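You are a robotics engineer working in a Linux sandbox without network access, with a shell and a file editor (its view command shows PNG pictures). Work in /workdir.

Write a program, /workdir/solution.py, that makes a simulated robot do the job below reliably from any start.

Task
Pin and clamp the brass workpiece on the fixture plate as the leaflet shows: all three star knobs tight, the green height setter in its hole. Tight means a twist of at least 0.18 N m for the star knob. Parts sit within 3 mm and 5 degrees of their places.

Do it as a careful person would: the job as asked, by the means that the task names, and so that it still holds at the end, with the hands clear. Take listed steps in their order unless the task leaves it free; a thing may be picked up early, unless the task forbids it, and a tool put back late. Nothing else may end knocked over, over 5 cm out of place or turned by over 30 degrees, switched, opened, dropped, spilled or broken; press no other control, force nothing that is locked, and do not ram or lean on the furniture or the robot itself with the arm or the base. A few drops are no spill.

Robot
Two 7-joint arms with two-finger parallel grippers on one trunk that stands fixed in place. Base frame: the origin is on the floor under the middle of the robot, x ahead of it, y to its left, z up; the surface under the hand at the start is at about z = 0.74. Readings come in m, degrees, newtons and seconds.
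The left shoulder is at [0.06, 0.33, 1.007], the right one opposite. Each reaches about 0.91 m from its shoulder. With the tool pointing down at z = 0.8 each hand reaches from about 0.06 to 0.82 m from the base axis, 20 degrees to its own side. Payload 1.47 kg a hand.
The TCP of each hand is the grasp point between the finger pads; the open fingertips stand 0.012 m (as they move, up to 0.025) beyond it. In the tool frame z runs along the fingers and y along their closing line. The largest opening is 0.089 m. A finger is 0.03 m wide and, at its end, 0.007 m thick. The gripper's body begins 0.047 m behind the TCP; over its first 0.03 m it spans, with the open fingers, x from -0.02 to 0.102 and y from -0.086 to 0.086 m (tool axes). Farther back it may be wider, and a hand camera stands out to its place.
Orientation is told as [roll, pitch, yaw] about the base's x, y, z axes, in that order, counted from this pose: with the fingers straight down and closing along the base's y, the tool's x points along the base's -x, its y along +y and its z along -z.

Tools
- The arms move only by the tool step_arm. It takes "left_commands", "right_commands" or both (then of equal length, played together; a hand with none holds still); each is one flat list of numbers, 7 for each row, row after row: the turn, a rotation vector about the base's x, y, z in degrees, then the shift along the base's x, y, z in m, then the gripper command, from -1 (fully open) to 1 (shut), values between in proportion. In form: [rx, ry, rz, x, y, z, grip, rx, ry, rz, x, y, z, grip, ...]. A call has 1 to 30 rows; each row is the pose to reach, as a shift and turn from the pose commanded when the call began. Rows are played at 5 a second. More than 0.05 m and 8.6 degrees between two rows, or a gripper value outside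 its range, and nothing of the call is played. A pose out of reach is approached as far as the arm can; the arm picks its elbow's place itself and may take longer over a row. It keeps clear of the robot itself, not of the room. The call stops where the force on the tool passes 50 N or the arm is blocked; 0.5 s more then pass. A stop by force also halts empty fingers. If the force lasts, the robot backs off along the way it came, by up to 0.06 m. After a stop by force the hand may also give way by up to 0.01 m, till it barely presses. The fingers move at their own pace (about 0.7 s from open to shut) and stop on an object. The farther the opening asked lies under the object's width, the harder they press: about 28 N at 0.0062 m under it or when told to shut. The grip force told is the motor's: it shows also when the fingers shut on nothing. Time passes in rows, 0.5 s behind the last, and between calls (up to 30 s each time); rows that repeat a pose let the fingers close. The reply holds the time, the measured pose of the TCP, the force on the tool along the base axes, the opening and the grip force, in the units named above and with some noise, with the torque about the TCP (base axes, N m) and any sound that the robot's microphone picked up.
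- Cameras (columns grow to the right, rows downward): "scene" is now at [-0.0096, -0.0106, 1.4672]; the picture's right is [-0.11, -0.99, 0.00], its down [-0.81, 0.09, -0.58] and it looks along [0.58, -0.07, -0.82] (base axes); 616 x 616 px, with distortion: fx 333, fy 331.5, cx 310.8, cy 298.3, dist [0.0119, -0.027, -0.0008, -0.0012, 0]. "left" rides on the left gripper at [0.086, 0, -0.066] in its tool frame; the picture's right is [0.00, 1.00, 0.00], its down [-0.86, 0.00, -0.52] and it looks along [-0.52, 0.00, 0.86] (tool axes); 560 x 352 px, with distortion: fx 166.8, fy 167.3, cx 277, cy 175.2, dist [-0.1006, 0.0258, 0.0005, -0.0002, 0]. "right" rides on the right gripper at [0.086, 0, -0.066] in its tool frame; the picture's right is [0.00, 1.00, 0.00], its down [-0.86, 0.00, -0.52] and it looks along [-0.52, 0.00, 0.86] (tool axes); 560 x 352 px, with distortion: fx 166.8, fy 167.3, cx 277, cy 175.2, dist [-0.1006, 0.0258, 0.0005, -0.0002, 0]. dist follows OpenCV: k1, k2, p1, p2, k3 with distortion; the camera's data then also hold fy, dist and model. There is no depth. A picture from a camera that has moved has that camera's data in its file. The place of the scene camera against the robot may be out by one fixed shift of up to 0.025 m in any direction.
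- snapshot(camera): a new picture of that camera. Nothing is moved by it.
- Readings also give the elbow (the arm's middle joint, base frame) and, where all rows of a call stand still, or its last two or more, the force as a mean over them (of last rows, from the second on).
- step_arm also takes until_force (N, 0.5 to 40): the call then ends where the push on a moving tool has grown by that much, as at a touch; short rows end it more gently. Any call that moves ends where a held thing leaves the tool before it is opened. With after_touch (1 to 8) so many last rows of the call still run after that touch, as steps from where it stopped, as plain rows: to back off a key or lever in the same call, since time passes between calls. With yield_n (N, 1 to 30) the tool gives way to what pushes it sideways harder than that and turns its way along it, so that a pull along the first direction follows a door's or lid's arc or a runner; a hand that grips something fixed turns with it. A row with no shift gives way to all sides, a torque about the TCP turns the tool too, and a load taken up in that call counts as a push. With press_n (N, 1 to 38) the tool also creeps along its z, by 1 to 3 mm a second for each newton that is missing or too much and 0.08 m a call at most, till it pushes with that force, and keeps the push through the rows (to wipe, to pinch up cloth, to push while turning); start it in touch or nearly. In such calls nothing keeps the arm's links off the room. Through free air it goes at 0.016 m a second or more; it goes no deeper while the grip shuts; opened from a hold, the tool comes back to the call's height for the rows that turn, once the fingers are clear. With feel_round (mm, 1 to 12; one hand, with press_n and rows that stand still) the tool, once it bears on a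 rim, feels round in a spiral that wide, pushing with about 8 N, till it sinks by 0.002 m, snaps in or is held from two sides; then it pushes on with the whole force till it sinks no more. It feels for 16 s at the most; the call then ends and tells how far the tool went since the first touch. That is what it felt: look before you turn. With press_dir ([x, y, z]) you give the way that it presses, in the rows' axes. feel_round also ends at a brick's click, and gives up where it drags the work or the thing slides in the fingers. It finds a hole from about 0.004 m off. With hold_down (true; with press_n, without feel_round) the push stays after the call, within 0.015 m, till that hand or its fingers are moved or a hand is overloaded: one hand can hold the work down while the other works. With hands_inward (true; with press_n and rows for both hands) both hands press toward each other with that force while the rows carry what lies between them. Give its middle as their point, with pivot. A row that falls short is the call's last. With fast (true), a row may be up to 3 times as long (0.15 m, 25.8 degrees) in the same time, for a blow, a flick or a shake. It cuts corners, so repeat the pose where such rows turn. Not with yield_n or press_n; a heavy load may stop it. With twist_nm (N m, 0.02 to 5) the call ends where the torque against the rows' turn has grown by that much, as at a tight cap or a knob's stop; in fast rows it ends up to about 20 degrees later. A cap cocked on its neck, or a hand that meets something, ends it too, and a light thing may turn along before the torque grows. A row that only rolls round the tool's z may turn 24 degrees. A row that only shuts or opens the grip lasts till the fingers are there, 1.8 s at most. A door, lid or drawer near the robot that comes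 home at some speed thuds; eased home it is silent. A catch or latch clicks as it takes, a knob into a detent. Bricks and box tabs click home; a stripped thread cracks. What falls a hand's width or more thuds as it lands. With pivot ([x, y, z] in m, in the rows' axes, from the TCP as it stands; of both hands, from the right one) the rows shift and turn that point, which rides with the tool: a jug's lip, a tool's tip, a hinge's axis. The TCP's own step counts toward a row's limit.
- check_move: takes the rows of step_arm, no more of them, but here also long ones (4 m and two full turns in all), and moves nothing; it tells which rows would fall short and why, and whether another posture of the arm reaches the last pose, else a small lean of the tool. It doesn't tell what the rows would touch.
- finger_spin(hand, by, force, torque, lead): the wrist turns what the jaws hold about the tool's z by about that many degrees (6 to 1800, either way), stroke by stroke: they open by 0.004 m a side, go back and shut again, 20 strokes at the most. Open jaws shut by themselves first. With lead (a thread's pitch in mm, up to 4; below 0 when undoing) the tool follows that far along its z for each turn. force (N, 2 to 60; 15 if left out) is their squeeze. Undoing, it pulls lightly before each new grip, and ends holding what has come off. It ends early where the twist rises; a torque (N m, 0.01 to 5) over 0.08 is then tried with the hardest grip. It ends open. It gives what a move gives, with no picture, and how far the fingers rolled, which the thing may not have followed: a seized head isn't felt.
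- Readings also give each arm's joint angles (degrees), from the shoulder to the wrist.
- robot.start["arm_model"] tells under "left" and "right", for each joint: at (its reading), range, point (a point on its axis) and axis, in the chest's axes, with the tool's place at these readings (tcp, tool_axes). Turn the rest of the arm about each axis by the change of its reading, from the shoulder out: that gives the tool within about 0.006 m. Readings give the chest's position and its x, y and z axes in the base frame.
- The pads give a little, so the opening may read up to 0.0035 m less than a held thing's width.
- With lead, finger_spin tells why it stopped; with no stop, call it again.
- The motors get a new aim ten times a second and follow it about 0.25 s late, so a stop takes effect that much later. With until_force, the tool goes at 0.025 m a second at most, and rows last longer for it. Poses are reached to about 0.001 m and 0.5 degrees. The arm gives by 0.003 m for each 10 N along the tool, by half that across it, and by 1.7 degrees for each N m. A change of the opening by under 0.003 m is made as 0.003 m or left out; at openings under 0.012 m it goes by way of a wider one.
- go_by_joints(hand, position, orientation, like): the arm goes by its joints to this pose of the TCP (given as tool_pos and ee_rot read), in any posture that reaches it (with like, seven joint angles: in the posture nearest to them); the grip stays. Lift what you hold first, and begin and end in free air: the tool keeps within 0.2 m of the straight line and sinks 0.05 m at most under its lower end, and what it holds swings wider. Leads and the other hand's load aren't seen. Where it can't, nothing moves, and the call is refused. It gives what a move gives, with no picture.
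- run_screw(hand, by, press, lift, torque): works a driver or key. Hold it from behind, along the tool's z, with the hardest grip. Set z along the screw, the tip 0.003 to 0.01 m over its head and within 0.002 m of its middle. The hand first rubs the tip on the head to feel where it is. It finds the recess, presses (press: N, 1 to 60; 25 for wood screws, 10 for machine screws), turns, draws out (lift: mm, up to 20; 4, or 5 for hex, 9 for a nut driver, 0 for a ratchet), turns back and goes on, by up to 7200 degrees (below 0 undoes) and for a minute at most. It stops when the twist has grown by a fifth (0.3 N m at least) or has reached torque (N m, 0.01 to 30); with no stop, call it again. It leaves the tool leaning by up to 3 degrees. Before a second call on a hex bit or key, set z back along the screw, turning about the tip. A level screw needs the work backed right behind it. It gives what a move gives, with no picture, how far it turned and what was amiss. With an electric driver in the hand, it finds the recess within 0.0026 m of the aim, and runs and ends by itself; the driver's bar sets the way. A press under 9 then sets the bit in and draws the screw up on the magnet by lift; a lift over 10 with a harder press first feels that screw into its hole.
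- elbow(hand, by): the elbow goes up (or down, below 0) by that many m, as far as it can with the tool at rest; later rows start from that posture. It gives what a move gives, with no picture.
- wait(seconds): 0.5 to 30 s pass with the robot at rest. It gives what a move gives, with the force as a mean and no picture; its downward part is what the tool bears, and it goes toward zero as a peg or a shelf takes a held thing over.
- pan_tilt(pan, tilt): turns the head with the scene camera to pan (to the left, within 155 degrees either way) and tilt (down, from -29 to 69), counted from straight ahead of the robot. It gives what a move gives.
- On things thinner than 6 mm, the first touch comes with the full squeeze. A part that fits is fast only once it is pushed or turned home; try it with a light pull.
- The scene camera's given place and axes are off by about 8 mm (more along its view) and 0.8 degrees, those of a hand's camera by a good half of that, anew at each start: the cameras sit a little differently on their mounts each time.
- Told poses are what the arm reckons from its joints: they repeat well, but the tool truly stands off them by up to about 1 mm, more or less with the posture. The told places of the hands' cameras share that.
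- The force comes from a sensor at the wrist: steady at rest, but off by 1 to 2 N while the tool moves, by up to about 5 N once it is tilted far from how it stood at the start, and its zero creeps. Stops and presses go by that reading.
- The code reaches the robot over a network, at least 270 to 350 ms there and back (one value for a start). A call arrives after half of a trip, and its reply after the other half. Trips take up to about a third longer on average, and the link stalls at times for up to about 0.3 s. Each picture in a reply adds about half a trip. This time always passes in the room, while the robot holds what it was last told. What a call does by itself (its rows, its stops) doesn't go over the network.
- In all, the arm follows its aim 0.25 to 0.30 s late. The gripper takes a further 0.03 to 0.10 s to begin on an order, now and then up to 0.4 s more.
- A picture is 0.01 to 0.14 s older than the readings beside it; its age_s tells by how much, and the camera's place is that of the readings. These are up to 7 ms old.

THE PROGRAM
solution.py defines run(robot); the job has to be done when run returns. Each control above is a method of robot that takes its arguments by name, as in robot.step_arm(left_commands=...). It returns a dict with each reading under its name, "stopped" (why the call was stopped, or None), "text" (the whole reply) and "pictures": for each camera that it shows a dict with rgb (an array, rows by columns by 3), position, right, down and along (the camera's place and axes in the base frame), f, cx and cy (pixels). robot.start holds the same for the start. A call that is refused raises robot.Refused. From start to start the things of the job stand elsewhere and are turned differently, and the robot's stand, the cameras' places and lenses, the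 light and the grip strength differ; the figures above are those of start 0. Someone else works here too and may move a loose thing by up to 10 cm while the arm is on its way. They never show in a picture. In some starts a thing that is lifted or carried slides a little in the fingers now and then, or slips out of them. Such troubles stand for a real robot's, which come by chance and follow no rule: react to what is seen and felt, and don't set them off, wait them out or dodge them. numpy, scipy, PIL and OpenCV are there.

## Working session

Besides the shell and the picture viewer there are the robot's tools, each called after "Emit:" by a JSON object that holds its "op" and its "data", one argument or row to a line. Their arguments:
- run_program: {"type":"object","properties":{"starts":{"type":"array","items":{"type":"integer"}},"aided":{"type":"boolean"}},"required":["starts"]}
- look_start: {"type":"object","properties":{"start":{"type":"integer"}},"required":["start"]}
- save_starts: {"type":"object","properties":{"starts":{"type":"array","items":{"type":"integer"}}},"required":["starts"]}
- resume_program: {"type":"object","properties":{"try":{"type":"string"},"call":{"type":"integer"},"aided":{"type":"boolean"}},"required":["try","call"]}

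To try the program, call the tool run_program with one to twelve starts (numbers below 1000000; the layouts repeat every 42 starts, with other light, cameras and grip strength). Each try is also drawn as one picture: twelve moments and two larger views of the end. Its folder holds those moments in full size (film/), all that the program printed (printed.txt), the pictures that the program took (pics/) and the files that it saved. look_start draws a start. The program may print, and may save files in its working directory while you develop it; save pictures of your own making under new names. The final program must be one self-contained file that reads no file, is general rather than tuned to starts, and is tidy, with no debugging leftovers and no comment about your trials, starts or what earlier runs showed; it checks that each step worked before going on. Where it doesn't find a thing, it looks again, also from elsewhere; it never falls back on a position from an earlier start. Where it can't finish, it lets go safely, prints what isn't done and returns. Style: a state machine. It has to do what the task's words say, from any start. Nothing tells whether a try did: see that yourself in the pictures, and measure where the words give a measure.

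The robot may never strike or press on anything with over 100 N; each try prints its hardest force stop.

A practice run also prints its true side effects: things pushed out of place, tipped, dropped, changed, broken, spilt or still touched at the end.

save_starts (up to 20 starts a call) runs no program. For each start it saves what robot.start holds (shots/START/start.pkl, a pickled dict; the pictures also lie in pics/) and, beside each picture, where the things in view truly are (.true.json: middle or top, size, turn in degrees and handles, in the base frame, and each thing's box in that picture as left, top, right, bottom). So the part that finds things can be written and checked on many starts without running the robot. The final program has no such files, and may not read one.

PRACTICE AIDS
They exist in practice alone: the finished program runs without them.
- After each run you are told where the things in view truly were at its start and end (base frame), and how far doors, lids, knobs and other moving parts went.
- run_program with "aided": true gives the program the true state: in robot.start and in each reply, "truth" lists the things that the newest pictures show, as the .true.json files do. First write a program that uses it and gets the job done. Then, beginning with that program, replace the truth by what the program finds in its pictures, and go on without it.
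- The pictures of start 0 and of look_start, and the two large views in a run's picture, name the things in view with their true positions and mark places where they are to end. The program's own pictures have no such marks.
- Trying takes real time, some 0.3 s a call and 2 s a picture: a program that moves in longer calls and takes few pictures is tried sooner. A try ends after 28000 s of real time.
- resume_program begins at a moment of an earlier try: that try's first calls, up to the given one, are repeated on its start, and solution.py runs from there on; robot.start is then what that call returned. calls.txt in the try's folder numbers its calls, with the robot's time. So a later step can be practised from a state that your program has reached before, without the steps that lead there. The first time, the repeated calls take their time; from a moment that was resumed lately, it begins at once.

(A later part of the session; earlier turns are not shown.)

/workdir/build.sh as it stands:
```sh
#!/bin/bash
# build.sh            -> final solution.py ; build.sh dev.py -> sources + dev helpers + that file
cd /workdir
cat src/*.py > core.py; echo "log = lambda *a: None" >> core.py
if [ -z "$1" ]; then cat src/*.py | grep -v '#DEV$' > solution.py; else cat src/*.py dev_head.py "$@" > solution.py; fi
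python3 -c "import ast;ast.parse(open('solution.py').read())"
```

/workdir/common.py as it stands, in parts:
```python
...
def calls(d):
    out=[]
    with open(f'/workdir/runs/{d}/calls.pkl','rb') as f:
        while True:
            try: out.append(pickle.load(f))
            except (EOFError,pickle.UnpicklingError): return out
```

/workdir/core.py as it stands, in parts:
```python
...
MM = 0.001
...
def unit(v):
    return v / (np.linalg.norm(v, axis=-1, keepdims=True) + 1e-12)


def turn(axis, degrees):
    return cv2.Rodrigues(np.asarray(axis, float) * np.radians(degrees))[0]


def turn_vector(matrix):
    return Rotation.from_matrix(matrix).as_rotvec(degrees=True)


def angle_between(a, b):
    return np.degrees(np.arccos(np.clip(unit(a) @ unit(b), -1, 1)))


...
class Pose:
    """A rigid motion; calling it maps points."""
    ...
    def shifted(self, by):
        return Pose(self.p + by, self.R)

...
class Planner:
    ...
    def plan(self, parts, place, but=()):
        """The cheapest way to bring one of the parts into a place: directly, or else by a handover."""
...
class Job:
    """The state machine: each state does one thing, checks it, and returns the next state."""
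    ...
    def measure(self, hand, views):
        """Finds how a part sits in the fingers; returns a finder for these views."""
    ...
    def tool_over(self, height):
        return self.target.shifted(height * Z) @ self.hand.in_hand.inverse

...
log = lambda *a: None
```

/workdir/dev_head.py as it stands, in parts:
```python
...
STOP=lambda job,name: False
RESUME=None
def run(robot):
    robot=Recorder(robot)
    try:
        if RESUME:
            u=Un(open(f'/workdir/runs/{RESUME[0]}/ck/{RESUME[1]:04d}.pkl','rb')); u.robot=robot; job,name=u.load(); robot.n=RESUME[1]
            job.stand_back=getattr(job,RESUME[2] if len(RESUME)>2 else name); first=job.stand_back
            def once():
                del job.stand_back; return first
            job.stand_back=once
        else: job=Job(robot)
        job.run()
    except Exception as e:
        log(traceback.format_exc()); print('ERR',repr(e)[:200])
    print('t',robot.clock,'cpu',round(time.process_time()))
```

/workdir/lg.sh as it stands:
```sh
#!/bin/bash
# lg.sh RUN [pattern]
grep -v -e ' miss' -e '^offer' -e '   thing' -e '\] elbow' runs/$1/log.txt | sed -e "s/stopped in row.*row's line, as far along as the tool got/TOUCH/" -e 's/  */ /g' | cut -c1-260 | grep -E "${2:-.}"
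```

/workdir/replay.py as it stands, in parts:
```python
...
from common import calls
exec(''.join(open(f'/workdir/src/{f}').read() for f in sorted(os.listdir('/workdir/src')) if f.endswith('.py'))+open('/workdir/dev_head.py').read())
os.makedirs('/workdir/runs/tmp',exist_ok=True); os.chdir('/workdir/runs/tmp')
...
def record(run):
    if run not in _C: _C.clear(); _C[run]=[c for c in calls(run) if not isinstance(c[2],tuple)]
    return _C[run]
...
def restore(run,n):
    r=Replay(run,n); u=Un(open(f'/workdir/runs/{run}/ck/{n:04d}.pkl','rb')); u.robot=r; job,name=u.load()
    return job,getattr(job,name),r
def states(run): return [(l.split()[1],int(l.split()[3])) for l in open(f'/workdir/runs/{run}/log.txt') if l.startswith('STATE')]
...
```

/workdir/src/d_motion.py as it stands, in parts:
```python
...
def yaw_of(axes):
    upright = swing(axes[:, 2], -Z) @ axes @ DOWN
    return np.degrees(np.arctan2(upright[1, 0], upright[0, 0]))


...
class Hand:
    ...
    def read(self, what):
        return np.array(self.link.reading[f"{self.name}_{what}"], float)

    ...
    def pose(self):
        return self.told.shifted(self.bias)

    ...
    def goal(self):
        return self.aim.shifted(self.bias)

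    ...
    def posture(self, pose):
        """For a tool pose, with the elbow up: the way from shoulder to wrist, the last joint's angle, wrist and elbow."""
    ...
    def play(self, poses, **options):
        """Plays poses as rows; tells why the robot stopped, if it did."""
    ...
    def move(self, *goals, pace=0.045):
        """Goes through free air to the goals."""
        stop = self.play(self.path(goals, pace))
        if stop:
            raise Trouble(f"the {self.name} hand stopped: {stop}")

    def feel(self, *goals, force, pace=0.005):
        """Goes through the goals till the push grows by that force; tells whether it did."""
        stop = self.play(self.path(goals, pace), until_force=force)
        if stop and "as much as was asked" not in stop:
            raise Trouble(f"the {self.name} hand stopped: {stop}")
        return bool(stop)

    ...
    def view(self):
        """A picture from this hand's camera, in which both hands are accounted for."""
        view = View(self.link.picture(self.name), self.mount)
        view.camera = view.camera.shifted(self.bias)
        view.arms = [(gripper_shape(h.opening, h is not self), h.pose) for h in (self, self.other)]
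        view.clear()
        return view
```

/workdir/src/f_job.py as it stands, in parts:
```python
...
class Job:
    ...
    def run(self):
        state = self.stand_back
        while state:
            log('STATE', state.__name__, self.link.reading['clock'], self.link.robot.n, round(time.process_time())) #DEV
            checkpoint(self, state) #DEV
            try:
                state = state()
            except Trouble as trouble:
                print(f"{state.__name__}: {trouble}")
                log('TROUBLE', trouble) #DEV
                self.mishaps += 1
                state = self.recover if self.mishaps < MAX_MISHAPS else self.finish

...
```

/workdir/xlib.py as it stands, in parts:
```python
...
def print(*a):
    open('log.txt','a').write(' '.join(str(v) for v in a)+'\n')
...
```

```bash
cd /workdir && grep -B7 -A3 'TROUBLE the right hand' runs/011_start1/log.txt | grep -v '^offer' | sed 's/  */ /g' | cut -c1-220;  grep -B9 'TROUBLE the right hand' runs/011_start24/log.txt | sed 's/  */ /g' | cut -c1-220; grep -n 'STATE insert' runs/011_start24/log.txt; grep 'STATE' runs/011_start1/log.txt | tail -3
cat > t16.py <<'E'
from replay import *
for run,n0,n in (('011_start1',None,84),('011_start24',None,245)):
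    n0=max(k for s,k in states(run) if k<n); job,st,r=restore(run,n0); h=job.hands[1]; c=record(run)
    for k in range(n-2,n+1):
        job.link.reading=c[k][2]
        if 'right_tool_pos' in c[k][2]: print(c[k][0],h.pose.p,yaw_of(h.pose.R),angle_between(h.pose.axis,-Z),h.posture(h.pose),h.read('elbow'),h.read('joint angles'))
    print(np.reshape(c[n][1]['right_commands'],(-1,7))[:,:6].round(3)[[0,5,10,-3,-2,-1]])
E
python3 t16.py
```

```text
STATE choose 159.5 81 30
PLAN right pin right pin 0.0 right [0.4932 0.1558 0.7581] 
STATE fetch 159.5 81 30
 miss left [0.132 0.1159 0.3365] [-0.1 -0.1 -0.2] F [-0.2 -0.6 0.4] w 0.0889 q [ -14.7 -10.8 -8.9 126.2 -1.6 64.4 -112.9] n 82
 [83 t=165.6] elbow {'hand': 'right', 'by': 0.2} ['right hand out of reach, approached as far as the arm can: row 1']
 [84 t=169.4] step_arm {} ['right hand out of reach, approached as far as the arm can: row 14 (row 14: the arm is stretched; short by 0.028 m and 2.0 degrees)']
 miss right [ -8.8313 -109.0928 25.9576] [ 0.21 -0.08 8.53] F [-0.2 -0.1 0.3] w 0.0237 q [ 47.8 71.4 -35.5 27.5 -146.4 -85.6 165.9] n 84
TROUBLE the right hand stopped: out of reach
STATE recover 169.4 84 30
 miss left [-0.0679 0.0159 0.2365] [-0.1 -0.2 -0.2] F [-0.2 -0.3 0.1] w 0.0889 q [ -14.5 -12.2 -8.8 121. -1.8 71. -112.8] n 85
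 [86 t=173.5] step_arm {} ['right hand out of reach, approached as far as the arm can: row 4 (row 4: joint 6 at its end (1 is at the shoulder); short by 0.01 m and 1.0 degrees)']
 [240 t=527.8] elbow {'hand': 'right', 'by': 0.2} ['right hand out of reach, approached as far as the arm can: row 1']
 miss right [-0.7425 -0.1017 -0.3394] [0.2 0.2 0. ] F [0. 0.3 0.2] w 0.0888 q [ 26.6 45.1 -85.7 95. -134.7 -83.7 26. ] n 242
STATE choose 536.5 242 51
PLAN right post right post 1.0 right [0.4675 0.277 0.7604] 
STATE fetch 536.5 242 51
 miss left [ 0.0425 -0.2983 0.1394] [0.2 0.2 0.2] F [ 0.2 -0.4 -0.4] w 0.0884 q [ -10.6 -10.7 -12.5 126. -2.9 64.6 -111.6] n 243
 [244 t=542.4] elbow {'hand': 'right', 'by': 0.2} ['right hand out of reach, approached as far as the arm can: row 1']
 [245 t=546.8] step_arm {} ['right hand out of reach, approached as far as the arm can: row 15 (row 15: the arm is stretched; short by 0.018 m and 1.0 degrees)']
 miss right [ -4.5232 -146.6374 29.1434] [-2.13 0.23 6.64] F [-0.3 0.3 0.3] w 0.0304 q [ 54.3 70.8 -34.6 26.5 -145.6 -79.1 159.5] n 245
TROUBLE the right hand stopped: out of reach
118:STATE insert 132.6 64 28
150:STATE insert 192.4 92 31
168:STATE insert 220.7 104 33
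195:STATE insert 272.0 126 36
224:STATE insert 328.7 148 38
254:STATE insert 378.4 171 42
283:STATE insert 422.5 193 45
306:STATE insert 470.9 212 48
332:STATE insert 516.5 234 51
STATE release 1389.6 486 77
STATE choose 1398.7 491 77
STATE finish 1398.7 491 77
step_arm [ 0.4402 -0.4999  0.9801] -90.09991273349308 0.14142136676514447 (np.float64(0.40594499666247597), np.float64(-114.01609300463448), array([ 0.3712, -0.4693,  1.2272]), array([ 0.0586, -0.3294,  1.3048])) [ 0.2699 -0.2829  1.2121] [  26.7   44.7  -85.4   94.8 -135.1  -83.5   26.7]
elbow [ 0.4399 -0.5001  0.9801] -90.09999999999981 0.00011459665254114654 (np.float64(0.4052106737496054), np.float64(-114.01859358095525), array([ 0.3705, -0.4691,  1.2271]), array([ 0.0579, -0.3291,  1.3048])) [ 0.198  -0.3729  1.2671] [ -11.4   19.3  -16.9   90.8 -174.1  -70.8   60.8]
step_arm [0.4844 0.0467 0.8521] -133.59982546685325 0.2236067362926459 (np.float64(0.49918108626092694), np.float64(-4.912138364903281), array([ 0.4272, -0.0046,  1.0988]), array([ 0.1896, -0.2151,  1.2492])) [ 0.2779 -0.1341  1.06  ] [  47.8   71.4  -35.5   27.5 -146.4  -85.6  165.9]
[[  0.     -0.     -3.258   0.003   0.041  -0.01 ]
 [  0.     -0.    -19.547   0.02    0.246  -0.058]
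 [  0.      0.    -35.837   0.037   0.451  -0.106]
 [  0.      0.    -48.868   0.05    0.615  -0.144]
 [  0.      0.    -52.126   0.053   0.656  -0.154]
 [  0.      0.    -52.126   0.053   0.656  -0.154]]
step_arm [ 0.4403 -0.5001  0.9797] -89.89982546685329 0.22360673629427585 (np.float64(0.4058726619381527), np.float64(-114.29805762521083), array([ 0.3714, -0.4698,  1.2269]), array([ 0.059 , -0.3296,  1.3049])) [ 0.272  -0.2831  1.2111] [  26.5   45.1  -85.6   94.8 -134.7  -83.7   26.1]
elbow [ 0.4399 -0.5003  0.9799] -90.0 0.20000003283085813 (np.float64(0.40534633889906513), np.float64(-114.27763576356809), array([ 0.3706, -0.4699,  1.227 ]), array([ 0.0583, -0.3293,  1.3049])) [ 0.1997 -0.37    1.266 ] [  -8.5   19.7  -21.1   90.9 -172.5  -70.9   59.1]
step_arm [0.4565 0.1217 0.8553] -120.1708055858107 8.161086263602636 (np.float64(0.49765106074875515), np.float64(-11.673298739830235), array([0.385 , 0.0377, 1.089 ]), array([ 0.1772, -0.1975,  1.2466])) [ 0.2541 -0.1111  1.0631] [  54.3   70.8  -34.6   26.5 -145.6  -79.1  159.5]
[[  0.45   -0.326  -2.05    0.001   0.043  -0.009]
 [  2.87   -1.707 -12.296   0.007   0.256  -0.051]
 [  5.546  -2.66  -22.528   0.013   0.47   -0.094]
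 [  9.043  -3.197 -34.769   0.02    0.726  -0.145]
 [  9.652  -3.22  -36.804   0.021   0.768  -0.154]
 [  9.652  -3.22  -36.804   0.021   0.768  -0.154]]
```

```bash
cd /workdir && cat > t16.py <<'E'
from replay import *
for run in ('011_start1','011_start24'):
    st=states(run); job,_,r=restore(run,st[3][1]); c=record(run); rows=[]
    for k,(name,kw,rep) in enumerate(c):
        if name!='step_arm' or k<50: continue
        job.link.reading=rep; h=job.hands['right_commands' in kw]; q=h.read('joint angles'); pose=h.pose
        s,roll,w,e=h.posture(pose); n=unit(np.cross(Z,w-h.shoulder)); f=turn(n,-12.7)@unit(w-e); f2=turn(n,12.7)@unit(w-e)
        rows.append([k,s,np.sin(np.radians(q[5]))*np.cos(np.radians(q[4])),np.cross(n,f)@pose.axis,np.cross(n,f2)@pose.axis,angle_between(pose.axis,-Z),*q])
    rows=np.array(rows); good=np.abs(rows[:,8])<20
    print(np.median(rows[good,2]-rows[good,3]),np.median(rows[good,2]-rows[good,4]))
    print(rows[rows[:,2]<0.3].round(2)[::2][:16])
E
python3 t16.py
```

```text
-0.15305056877162115 -0.001907785595893885
[[  61.      0.32   -0.19    0.15   -0.2    55.    -44.7   -53.8    99.    150.8   -15.3   -11.4   -95.2 ]
 [ 184.      0.38   -0.46    0.13   -0.3    54.8   128.7   -47.8  -102.5   138.   -146.2    33.7   -73.4 ]
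 [ 215.      0.37   -0.29    0.04   -0.38   55.1    11.7    18.8    24.4   128.3   143.8    21.     15.6 ]
 [ 320.      0.43    0.19    0.4     0.14   54.77    5.6    20.     15.7   118.7    74.5    46.3     9.5 ]
 [ 397.      0.33    0.12    0.43    0.09   44.49  -11.1     1.2    29.    139.1    77.     33.6    25.1 ]]
-0.17866566427178465 -0.002159160983888575
[[ 58.     0.25  -0.02   0.29  -0.15  38.74   5.6   -8.    23.5  150.    99.8    7.6    5.9 ]
 [120.     0.39   0.25   0.49   0.22  48.09   0.6   13.3   13.9  127.2   68.9   45.    32.8 ]
 [162.     0.39   0.3    0.54   0.28  46.01  -4.1   11.2    2.   128.2   66.6   48.1   25.7 ]
 [185.     0.33  -0.18   0.16  -0.2   54.8  -46.7  -53.8   99.4  147.2  -21.7  -11.1  -91.  ]
 [203.     0.21   0.26   0.69   0.32  38.46 -18.7  -51.7   36.9  160.8   68.5   44.6   44.4 ]
 [215.     0.33  -0.5    0.09  -0.35  54.8  -49.4  -49.4   96.2  147.6  147.6   36.6   74.6 ]]
```

```bash
cd /workdir && cat > dev/x1.py <<'E'

RESUME=('011_start24',212)
def insert(self):
    hand, place = self.hand, self.plan.place
    final=self.tool_over(0)
    def st(tag): log('  X',tag,((hand.pose.p-final.p)/MM).round(2),'aim',((hand.goal.p-final.p)/MM).round(2),turn_vector(hand.pose.R@final.R.T).round(1),hand.read('force'),hand.read('moment'),hand.opening,self.link.reading['clock'])
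    for method in ('plain','force16','yield'):
      for off in ((0,0,0),(1.2,0,0),(-1.2,0,0),(0,1.2,0),(0,-1.2,0)) if method=='plain' else ((1.5,0,0),(-1.5,0,0),(0,1.5,0),(0,-1.5,0)):
        o=np.array(off)*MM; log('TRY',method,off)
        hand.move(self.tool_over(place.lead+0.006).shifted(o)); st('over')
        t=hand.feel(self.tool_over(place.lead+0.0015).shifted(o),self.tool_over(0.001).shifted(o),force=16 if method=='force16' else 7,pace=0.0015); st('felt %s'%t)
        if t and method=='plain':
            g=hand.goal.shifted(-0.0025*Z); hand.play([g]*4); st('pressed')
        if t and method=='yield':
            hand.play([hand.goal]*12,press_n=8,yield_n=1.5); st('yielded'); hand.aim=hand.told
        hand.move(Pose(np.r_[hand.goal.p[:2],self.tool_over(place.lead+0.006).p[2]],hand.goal.R),pace=0.005)
      self.measure(hand,[w.view() for w in self.watchers])
Job.insert=insert
E
./build.sh dev/x1.py
```

```text
(no output)
```

Emit:
{"op": "resume_program", "data": {
  "try": "011_start24",
  "call": 212
}}

```text
start 24: the program ran to its end; ended at 471 s after 0 calls; force stops 0; side effects: fx heel0 is still touched; picture: runs/012_start24/film.png
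truly, at the start (base frame, m): dowel pin middle [0.481, 0.176, 0.758], turned -125.0 degrees; dowel pin middle [0.528, 0.224, 0.758], turned -91.0 degrees; brown spoil board middle [0.467, -0.409, 0.746], turned 165.0 degrees; brass workpiece middle [0.439, -0.222, 0.745], turned -7.0 degrees; black heel post middle [0.683, 0.129, 0.761], turned 107.0 degrees; red strap clamp middle [0.402, 0.054, 0.745], turned -11.0 degrees; black heel post middle [0.466, 0.276, 0.761], turned -102.0 degrees; red strap clamp middle [0.419, 0.135, 0.745], turned -112.0 degrees; black heel post middle [0.723, 0.257, 0.761], turned 36.0 degrees; red strap clamp middle [0.449, -0.045, 0.745], turned -55.0 degrees; green height setter middle [0.657, -0.062, 0.755], turned -156.0 degrees; star knob middle [0.56, -0.25, 0.754], turned 49.0 degrees; star knob middle [0.408, -0.133, 0.754], turned 75.0 degrees; star knob middle [0.576, -0.353, 0.754], turned 139.0 degrees; knob holder middle [0.633, -0.31, 0.759], turned -90.0 degrees; pin holder middle [0.613, 0.185, 0.748], turned -90.0 degrees
truly, at the end (base frame, m): dowel pin middle [0.543, -0.035, 0.762], turned -123.0 degrees; dowel pin middle [0.543, -0.085, 0.762], turned 36.0 degrees; brown spoil board middle [0.543, -0.059, 0.762], turned 90.0 degrees; brass workpiece middle [0.544, -0.06, 0.773], turned -90.0 degrees; black heel post middle [0.544, 0.039, 0.781], turned 126.0 degrees; red strap clamp middle [0.402, 0.054, 0.745], turned -11.0 degrees; black heel post middle [0.466, 0.276, 0.761], turned -102.0 degrees; red strap clamp middle [0.419, 0.135, 0.745], turned -112.0 degrees; black heel post middle [0.618, -0.06, 0.766], turned 122.0 degrees; red strap clamp middle [0.449, -0.045, 0.745], turned -55.0 degrees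; green height setter middle [0.657, -0.062, 0.755], turned -156.0 degrees; star knob middle [0.56, -0.25, 0.754], turned 49.0 degrees; star knob middle [0.408, -0.133, 0.754], turned 75.0 degrees; star knob middle [0.576, -0.353, 0.754], turned 139.0 degrees; pin holder middle [0.613, 0.185, 0.748], turned -90.0 degrees; clamping leaflet middle [0.799, -0.12, 0.873], turned -92.0 degrees
ERR AttributeError("Can't get local object 'run.<locals>.once'")
t 0 cpu 1
```

```bash
cd /workdir && python3 - <<'E'
def sub(f,a,b):
    s=open(f).read(); assert s.count(a)==1,(f,a,s.count(a)); open(f,'w').write(s.replace(a,b))
sub('src/f_job.py',"""        state = self.stand_back
        while state:""","""        state = self.stand_back
        state = getattr(self, FIRST[0]) #DEV
        while state:""")
s=open('dev_head.py').read(); a=s.index("            job.stand_back=getattr"); b=s.index("        else: job=Job")
s=s[:a]+"            FIRST[0]=RESUME[2] if len(RESUME)>2 else name; job.link.reading=robot.start if 'left_tool_pos' in robot.start else job.link.reading; PATCH(job)\n"+s[b:]
s=s.replace("RESUME=None","RESUME=None; FIRST=['stand_back']; PATCH=lambda job: None")
open('dev_head.py','w').write(s)
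E
cat > sub.py <<'E'
def sub(f,a,b):
    f='/workdir/src/'+{'a':'a_geometry.py','b':'b_shapes.py','c':'c_vision.py','F':'c_work_finder.py','d':'d_motion.py','e':'e_planning.py','f':'f_job.py'}[f]
    s=open(f).read(); assert s.count(a)==1,(f,a,s.count(a)); open(f,'w').write(s.replace(a,b))
def between(f,a,b,new):
    f='/workdir/src/'+{'a':'a_geometry.py','b':'b_shapes.py','c':'c_vision.py','F':'c_work_finder.py','d':'d_motion.py','e':'e_planning.py','f':'f_job.py'}[f]
    s=open(f).read(); assert s.count(a)==1,(f,a,s.count(a)); i=s.index(a); j=s.index(b,i+1) if b else len(s); open(f,'w').write(s[:i]+new+s[j:])
E
./build.sh dev/x1.py
```

```text
(no output)
```

Emit:
{"op": "resume_program", "data": {
  "try": "011_start24",
  "call": 212
}}

```text
start 24: the program ran to its end; ended at 577 s after 52 calls; force stops 0; side effects: fx heel0 is still touched; picture: runs/013_start24/film.png
truly, at the start (base frame, m): dowel pin middle [0.481, 0.176, 0.758], turned -125.0 degrees; dowel pin middle [0.528, 0.224, 0.758], turned -91.0 degrees; brown spoil board middle [0.467, -0.409, 0.746], turned 165.0 degrees; brass workpiece middle [0.439, -0.222, 0.745], turned -7.0 degrees; black heel post middle [0.683, 0.129, 0.761], turned 107.0 degrees; red strap clamp middle [0.402, 0.054, 0.745], turned -11.0 degrees; black heel post middle [0.466, 0.276, 0.761], turned -102.0 degrees; red strap clamp middle [0.419, 0.135, 0.745], turned -112.0 degrees; black heel post middle [0.723, 0.257, 0.761], turned 36.0 degrees; red strap clamp middle [0.449, -0.045, 0.745], turned -55.0 degrees; green height setter middle [0.657, -0.062, 0.755], turned -156.0 degrees; star knob middle [0.56, -0.25, 0.754], turned 49.0 degrees; star knob middle [0.408, -0.133,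 0.754], turned 75.0 degrees; star knob middle [0.576, -0.353, 0.754], turned 139.0 degrees; knob holder middle [0.633, -0.31, 0.759], turned -90.0 degrees; pin holder middle [0.613, 0.185, 0.748], turned -90.0 degrees
truly, at the end (base frame, m): dowel pin middle [0.543, -0.035, 0.762], turned -123.0 degrees; dowel pin middle [0.543, -0.085, 0.762], turned 36.0 degrees; brown spoil board middle [0.543, -0.059, 0.762], turned 90.0 degrees; brass workpiece middle [0.544, -0.06, 0.773], turned -90.0 degrees; black heel post middle [0.542, 0.04, 0.778], turned 125.0 degrees; red strap clamp middle [0.402, 0.054, 0.745], turned -11.0 degrees; black heel post middle [0.466, 0.276, 0.761], turned -102.0 degrees; red strap clamp middle [0.419, 0.135, 0.745], turned -112.0 degrees; black heel post middle [0.618, -0.06, 0.766], turned 122.0 degrees; red strap clamp middle [0.449, -0.045, 0.745], turned -55.0 degrees; green height setter middle [0.657, -0.062, 0.755], turned -156.0 degrees; star knob middle [0.56, -0.25, 0.754], turned 49.0 degrees; star knob middle [0.408, -0.133, 0.754], turned 75.0 degrees; star knob middle [0.576, -0.353, 0.754], turned 139.0 degrees; pin holder middle [0.613, 0.185, 0.748], turned -90.0 degrees; clamping leaflet middle [0.799, -0.12, 0.873], turned -92.0 degrees
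t 575.4 cpu 3
```

```bash
cd /workdir && ./lg.sh 013_start24 ' X|TRY|fit|step_arm' | grep -v TOUCH | grep -v 'X over'
```

```text
TRY plain (0, 0, 0)
 X felt True [ 0.07 -0.29 9.19] aim [0. 0. 9.19] [-0.1 0. 0.3] [-0.5 0. -0.5] [ 0.07 0.01 -0.02] 0.018 475.3
 X pressed [ 0.07 -0.19 9.09] aim [0. 0. 6.69] [-0.1 0. 0.3] [-2.1 1. 3.2] [ 0.09 0.08 -0.02] 0.018 477.0
TRY plain (1.2, 0, 0)
 X felt True [ 2.47 -0.99 10.89] aim [ 1.2 0. 10.89] [-0.2 -0. 0.3] [-0.2 -0.4 0.1] [ 0.09 0. -0.01] 0.018 483.4
 X pressed [ 2.37 -0.99 10.79] aim [1.2 0. 8.39] [-0.1 -0.2 0.3] [0.1 0.2 2.6] [ 0.07 -0.02 0. ] 0.018 485.2
TRY plain (-1.2, 0, 0)
 X felt False [-0.83 -0.39 0.79] aim [-1.2 0. 1. ] [0. 0. 0.3] [ 0.3 2.1 -0.4] [ 0.15 -0.02 -0.02] 0.018 491.8
TRY plain (0, 1.2, 0)
 X felt False [0.07 0.61 0.79] aim [0. 1.2 1. ] [-0.2 0.5 0.2] [-0.1 -0.3 -0.7] [ 0.06 0.01 -0.01] 0.018 498.7
TRY plain (0, -1.2, 0)
 X felt True [ 1.17 -1.79 10.79] aim [ 0. -1.2 10.79] [-0.2 0.5 0.2] [-0.5 -0.3 0.3] [ 0.08 -0.02 0. ] 0.018 504.8
 X pressed [ 0.97 -1.79 10.79] aim [ 0. -1.2 8.29] [-0.2 0.4 0.2] [0.3 0. 2.5] [ 0.07 -0.03 0. ] 0.018 506.5
 fit 1 measure heel post [-0.31 0.07 0.24] [0.04 0.76 0. ] merit [0.09 0.64] [0.63, 0.69]
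TRY force16 (1.5, 0, 0)
 X felt True [ 3.37 -1.39 10.89] aim [ 1.13 -0.22 10.89] [-0.3 0.1 0.2] [-0.3 0. 0.3] [ 0.07 0. -0.01] 0.018 515.3
TRY force16 (-1.5, 0, 0)
 X felt True [ 1.37 -0.79 10.39] aim [-1.87 -0.22 10.39] [-0.3 0.1 0.2] [-0.1 0.5 -0.2] [ 0.11 0.04 -0.01] 0.018 521.8
TRY force16 (0, 1.5, 0)
 X felt False [ 4.97 -0.89 10.69] aim [-0.37 1.28 1.05] [-0.6 -0.2 0.2] [-3. 1.7 13.6] [0.14 0.13 0. ] 0.018 528.4
TRY force16 (0, -1.5, 0)
 X felt False [ 4.97 -3.79 10.59] aim [-0.37 -1.72 1.05] [-0.6 -0.2 0.2] [-3.3 1.9 13.5] [0.13 0.13 0. ] 0.018 535.4
 fit 2 measure heel post [-0.84 0.25 0.15] [0.17 0.01 0.01] merit [0.04 0.66] [0.61, 0.78]
TRY yield (1.5, 0, 0)
 X felt True [ 5.47 -1.69 10.79] aim [ 1.31 0.09 10.79] [-0.3 -0.5 0.2] [-0.2 -0.3 0.1] [ 0.1 -0.01 0. ] 0.018 543.5
 X yielded [ 5.47 -1.59 10.69] aim [ 1.31 0.09 10.79] [-0.5 -0.9 0.2] [-0.1 -0.1 8.1] [ 0.11 0.02 -0.01] 0.018 546.9
TRY yield (-1.5, 0, 0)
 X felt True [-2.83 0.71 10.49] aim [-1.69 0.09 10.49] [ 0.2 -0.5 0.2] [-0.1 -0.4 0.3] [ 0.08 0.04 -0.01] 0.018 552.0
 X yielded [-2.43 0.41 10.39] aim [-1.69 0.09 10.49] [ 0.4 -0.4 0.3] [-0.8 0.2 8.3] [ 0.11 0.09 -0.01] 0.018 555.4
TRY yield (0, 1.5, 0)
 X felt True [-1.03 2.41 10.69] aim [-0.19 1.59 10.69] [ 0.2 -0.1 -0.2] [ 0. -0.1 0.3] [0.05 0.05 0. ] 0.0176 560.3
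 X yielded [-1.03 1.91 10.59] aim [-0.19 1.59 10.69] [ 0.4 -0.7 -0.2] [-0.4 0. 8.1] [ 0.11 0.02 -0.01] 0.0176 563.6
TRY yield (0, -1.5, 0)
 X felt True [-0.93 0.41 -0.31] aim [-0.19 -1.41 0.97] [ 0. -0.6 0.3] [ 1.1 -0.2 0.7] [ 0.07 -0.03 -0.02] 0.0176 570.2
 X yielded [-0.73 0.31 -0.31] aim [-0.19 -1.41 0.97] [-0.1 -0.9 0.3] [ 0.5 -0.1 7.2] [ 0.11 -0.06 -0.02] 0.0176 573.5
 fit 3 measure heel post [-0.48 0.09 -0.24] [-0.29 -0.26 -0.01] merit [-0.01 0.6 ] [0.59, 0.64]
```

```bash
cd /workdir && ./lg.sh 013_start24 'X over'; python3 - <<'E'
from common import *
c=calls('013_start24')
for n,k,r in c[1:9]:
    print(n,{a:(np.reshape(b,(-1,7))[-1,3:6]*1000).round(2) if 'comm' in a else b for a,b in k.items()},r.get('left_tool_pos'),r['stopped'])
print(c[2][2]['text'])
E
```

```text
 X over [ 0.27 -0.19 17.49] aim [ 0. 0. 17.] [-0.2 -0. 0.3] [ 0. -0.4 -1.2] [ 0.06 -0.01 -0.01] 0.018 472.2
 X over [ 1.67 -0.39 17.39] aim [ 1.2 0. 17. ] [-0.1 0. 0.3] [-0.2 -0.3 -1. ] [ 0.04 -0.03 -0.02] 0.018 480.0
 X over [-1.33 -0.69 17.49] aim [-1.2 0. 17. ] [-0.2 -0. 0.3] [-0.1 -0.2 -1. ] [ 0.04 -0.02 -0.01] 0.018 488.1
 X over [ 0.67 1.11 16.59] aim [ 0. 1.2 17. ] [-0.2 0.5 0.2] [-0.1 -0.3 -1. ] [ 0.05 -0.03 -0.01] 0.018 495.0
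 X over [ 0.37 -1.79 16.89] aim [ 0. -1.2 17. ] [-0.2 0.5 0.2] [ 0. -0.4 -1. ] [ 0.06 0. -0.01] 0.018 501.9
 X over [ 1.57 -0.39 16.39] aim [ 1.13 -0.22 17.05] [-0.2 0.5 0.2] [ 0.1 -0.2 -1. ] [ 0.04 0.01 -0.01] 0.018 511.3
 X over [-0.03 -1.09 16.79] aim [-1.87 -0.22 17.05] [-0.4 0.2 0.2] [ 0.1 -0.2 -0.7] [ 0.04 0.02 -0.01] 0.018 518.0
 X over [ 3.37 -0.29 16.69] aim [-0.37 1.28 17.05] [-0.3 0.1 0.2] [ 0. -0.3 -1. ] [ 0.05 0. -0.02] 0.018 524.7
 X over [ 3.17 -3.19 16.79] aim [-0.37 -1.72 17.05] [-0.3 0.1 0.2] [ 0.3 -0.3 -1. ] [ 0.04 0.04 -0.01] 0.018 531.7
 X over [ 5.07 -0.59 17.09] aim [ 1.31 0.09 16.97] [-0.3 -0.5 0.2] [ 0.2 -0.3 -0.7] [ 0.05 0.02 -0.01] 0.018 540.4
 X over [-3.73 1.21 11.19] aim [-1.69 0.09 16.97] [ 0.1 -0.6 0.2] [ 0.2 -0.4 -1. ] [ 0.06 0.03 -0.01] 0.018 549.7
 X over [-2.13 3.01 10.99] aim [-0.19 1.59 16.97] [ 0.1 -0.1 -0.2] [ 0.1 -0.3 -0.8] [ 0.04 0.02 -0.01] 0.0176 558.3
 X over [-0.93 -0.09 11.29] aim [-0.19 -1.41 16.97] [ 0. -0.3 0.3] [ 0.2 -0.3 -0.9] [0.05 0.03 0. ] 0.0176 566.4
step_arm {'left_commands': array([0.39, 0.11, 2.26])} [0.5461, 0.0407, 0.8023] None
step_arm {'left_commands': array([  0.,   0., -16.]), 'until_force': 7} [0.5459, 0.0406, 0.794] stopped in row 11 (left hand): the force on the tool changed by as much as was asked; the commanded pose now lies on the row's line, as far along as the tool got
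step_arm {'left_commands': array([ 0. ,  0. , -2.5])} [0.5459, 0.0407, 0.7939] None
step_arm {'left_commands': array([ 0.  ,  0.  , 10.31])} [0.5462, 0.0406, 0.8025] None
step_arm {'left_commands': array([1.2, 0. , 0. ])} [0.5475, 0.0405, 0.8022] None
step_arm {'left_commands': array([  0.,   0., -16.]), 'until_force': 7} [0.5483, 0.0399, 0.7957] stopped in row 11 (left hand): the force on the tool changed by as much as was asked; the commanded pose now lies on the row's line, as far along as the tool got
step_arm {'left_commands': array([ 0. ,  0. , -2.5])} [0.5482, 0.0399, 0.7956] None
step_arm {'left_commands': array([0.  , 0.  , 8.61])} [0.5472, 0.0401, 0.8012] None
clock: 475.3
left_tool_pos: [0.5459, 0.0406, 0.794]
left_ee_rot: [0.3, -0.9, -159.9]
left_force: [-0.5, 0.0, -0.5]
left_moment: [0.07, 0.01, -0.02]
left_width: 0.018
left_finger_force: 24.5
left_joint angles: [40.2, 31.5, -10.9, 104.4, 9.2, 45.3, 44.4]
left_elbow: [0.2169, 0.21, 1.23]
right_tool_pos: [0.4726, -0.0155, 0.8304]
right_ee_rot: [0.0, -54.9, 37.4]
right_force: [-0.1, 0.4, -0.2]
right_moment: [-0.03, 0.01, -0.1]
right_width: 0.0888
right_finger_force: 0.0
right_joint angles: [-58.7, -53.5, 103.8, 141.0, 150.5, 38.2, 75.0]
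right_elbow: [-0.023, -0.096, 1.1712]
left joints allow a turn about the tool's z of: [260.0, -150.0]
chest position: [-0.0, -0.0001, 1.0072]
chest axes: [[1.0, 0.0, 0.0], [0.0, 1.0, 0.0], [0.0, 0.0, 1.0]]
head pan, tilt: [0.0, 52.0]
stopped in row 11 (left hand): the force on the tool changed by as much as was asked; the commanded pose now lies on the row's line, as far along as the tool got
```

```bash
cd /workdir && python3 - <<'E'
import re,numpy as np
for run in ('011_start1',):
    st=None
    for l in open(f'runs/{run}/log.txt'):
        if l.startswith('STATE'): st=l.split()[1]
        if l.startswith('PLAN'): pl=l[5:16]
        if ' miss' in l:
            v=[np.array(x.split(),float) for x in re.findall(r'\[([^\]]*)\]',l)]
            if (np.linalg.norm(v[0])>0.9 or np.linalg.norm(v[1])>.6) and st!='insert': print(st,pl if st not in('calibrate',) else '',l.split()[1],v[0].round(1),v[1].round(1),v[2],l.split()[-1])
E
```

```text
calibrate  right [-0.5 -1.2  0.4] [-0.   0.1 -0. ] [-0.2 -0.2 -0.2] 46
release left pin le left [0.1 0.9 1.8] [-0.1 -0.1 -0.3] [-0.3 -0.5  0.1] 75
fetch right pin r right [  -8.8 -109.1   26. ] [ 0.2 -0.1  8.5] [-0.2 -0.1  0.3] 84
recover right pin r right [ -1.6  -1.8 -10.2] [ 0.2 -0.6 -0. ] [-0.6  0.4  0.4] 86
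release right pin r right [ 0.4 -0.3  1.9] [-0.1  0.2 -0. ] [-0.4 -0.3  0.1] 123
align spoil board right [-0.2 -0.  -0.9] [-0.  -0.1 -0. ] [ 0.1  0.3 -0.1] 139
release spoil board right [0.5 0.7 3.1] [-0.   0.2  0.1] [0.  0.4 0.4] 149
align far post fa left [ 0.8 -0.7 -0.1] [-0.1  0.3  0. ] [ 0.4 -0.6  0.8] 184
release far post fa right [ 0.3 -0.2  3. ] [ 0.1 -0.  -0.1] [-0.1  0.   0.4] 194
align left post l left [-0.7  0.7 -0.6] [0.1 0.  0.1] [ 0.  -0.4 -0.9] 211
release left post l left [0.5 0.1 2.7] [ 0.2 -0.1  0.1] [-0.1 -0.3 -0.4] 225
align right post  left [-0.6  0.5 -0.7] [-0.3  0.  -0.1] [ 0.  -0.2 -0.9] 236
release right post  left [ 0.1 -0.   3.3] [ 0.1  0.2 -0. ] [ 0.  -0.1 -0.4] 252
align far clamp f right [-0.3 -0.7  0.5] [-0.   0.3  0.1] [-0.4  0.2  0.2] 274
release far clamp f right [0.7 0.2 3.4] [ 0.  -0.5 -0.1] [0.  0.2 0.4] 282
release far clamp f left [-0.1  0.9  0. ] [ 0.  -0.  -0.2] [ 0.5 -0.2 -0.5] 286
align left clamp  right [-0.4 -0.3 -0.9] [-0.  -0.1 -0.1] [-0.5  0.3  0. ] 294
release left clamp  right [0.5 0.3 2.8] [ 0.2 -0.1  0.2] [-0.2  0.   0.7] 308
release right clamp right [ 1.5 -0.4 -0. ] [ 0.  -0.3 -0.2] [-0.1  0.   0.9] 330
release right clamp right [ 1.3 -0.1 -0.6] [ 0.  -0.3 -0.2] [-0.2  0.1  0.8] 331
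release right clamp left [-0.1  1.   0.2] [-0.2 -0.1  0. ] [ 0.  -0.4 -0.2] 334
fetch far knob fa right [ 1.7 -0.1  0.2] [0.2 0.3 0.1] [-0.4  0.3  0.7] 335
fetch far knob fa right [ 1.8 -0.  -0.3] [ 0.   0.2 -0.1] [0.  0.1 0.5] 336
release far knob fa right [-0.9  0.1  1.8] [-0.2  0.2 -0. ] [-0.1  0.   0.6] 365
release left knob l left [-0.5  0.1  1.9] [ 0.2 -0.  -0.2] [0.3 0.5 0.1] 411
release right knob  left [-0.4 -0.1  2.4] [-0.1  0.1  0.1] [ 0.1  0.  -0.2] 451
align height sett left [-0.6 -0.3  0.6] [ 0.2 -0.1  0.3] [ 0.3  0.2 -1. ] 473
```

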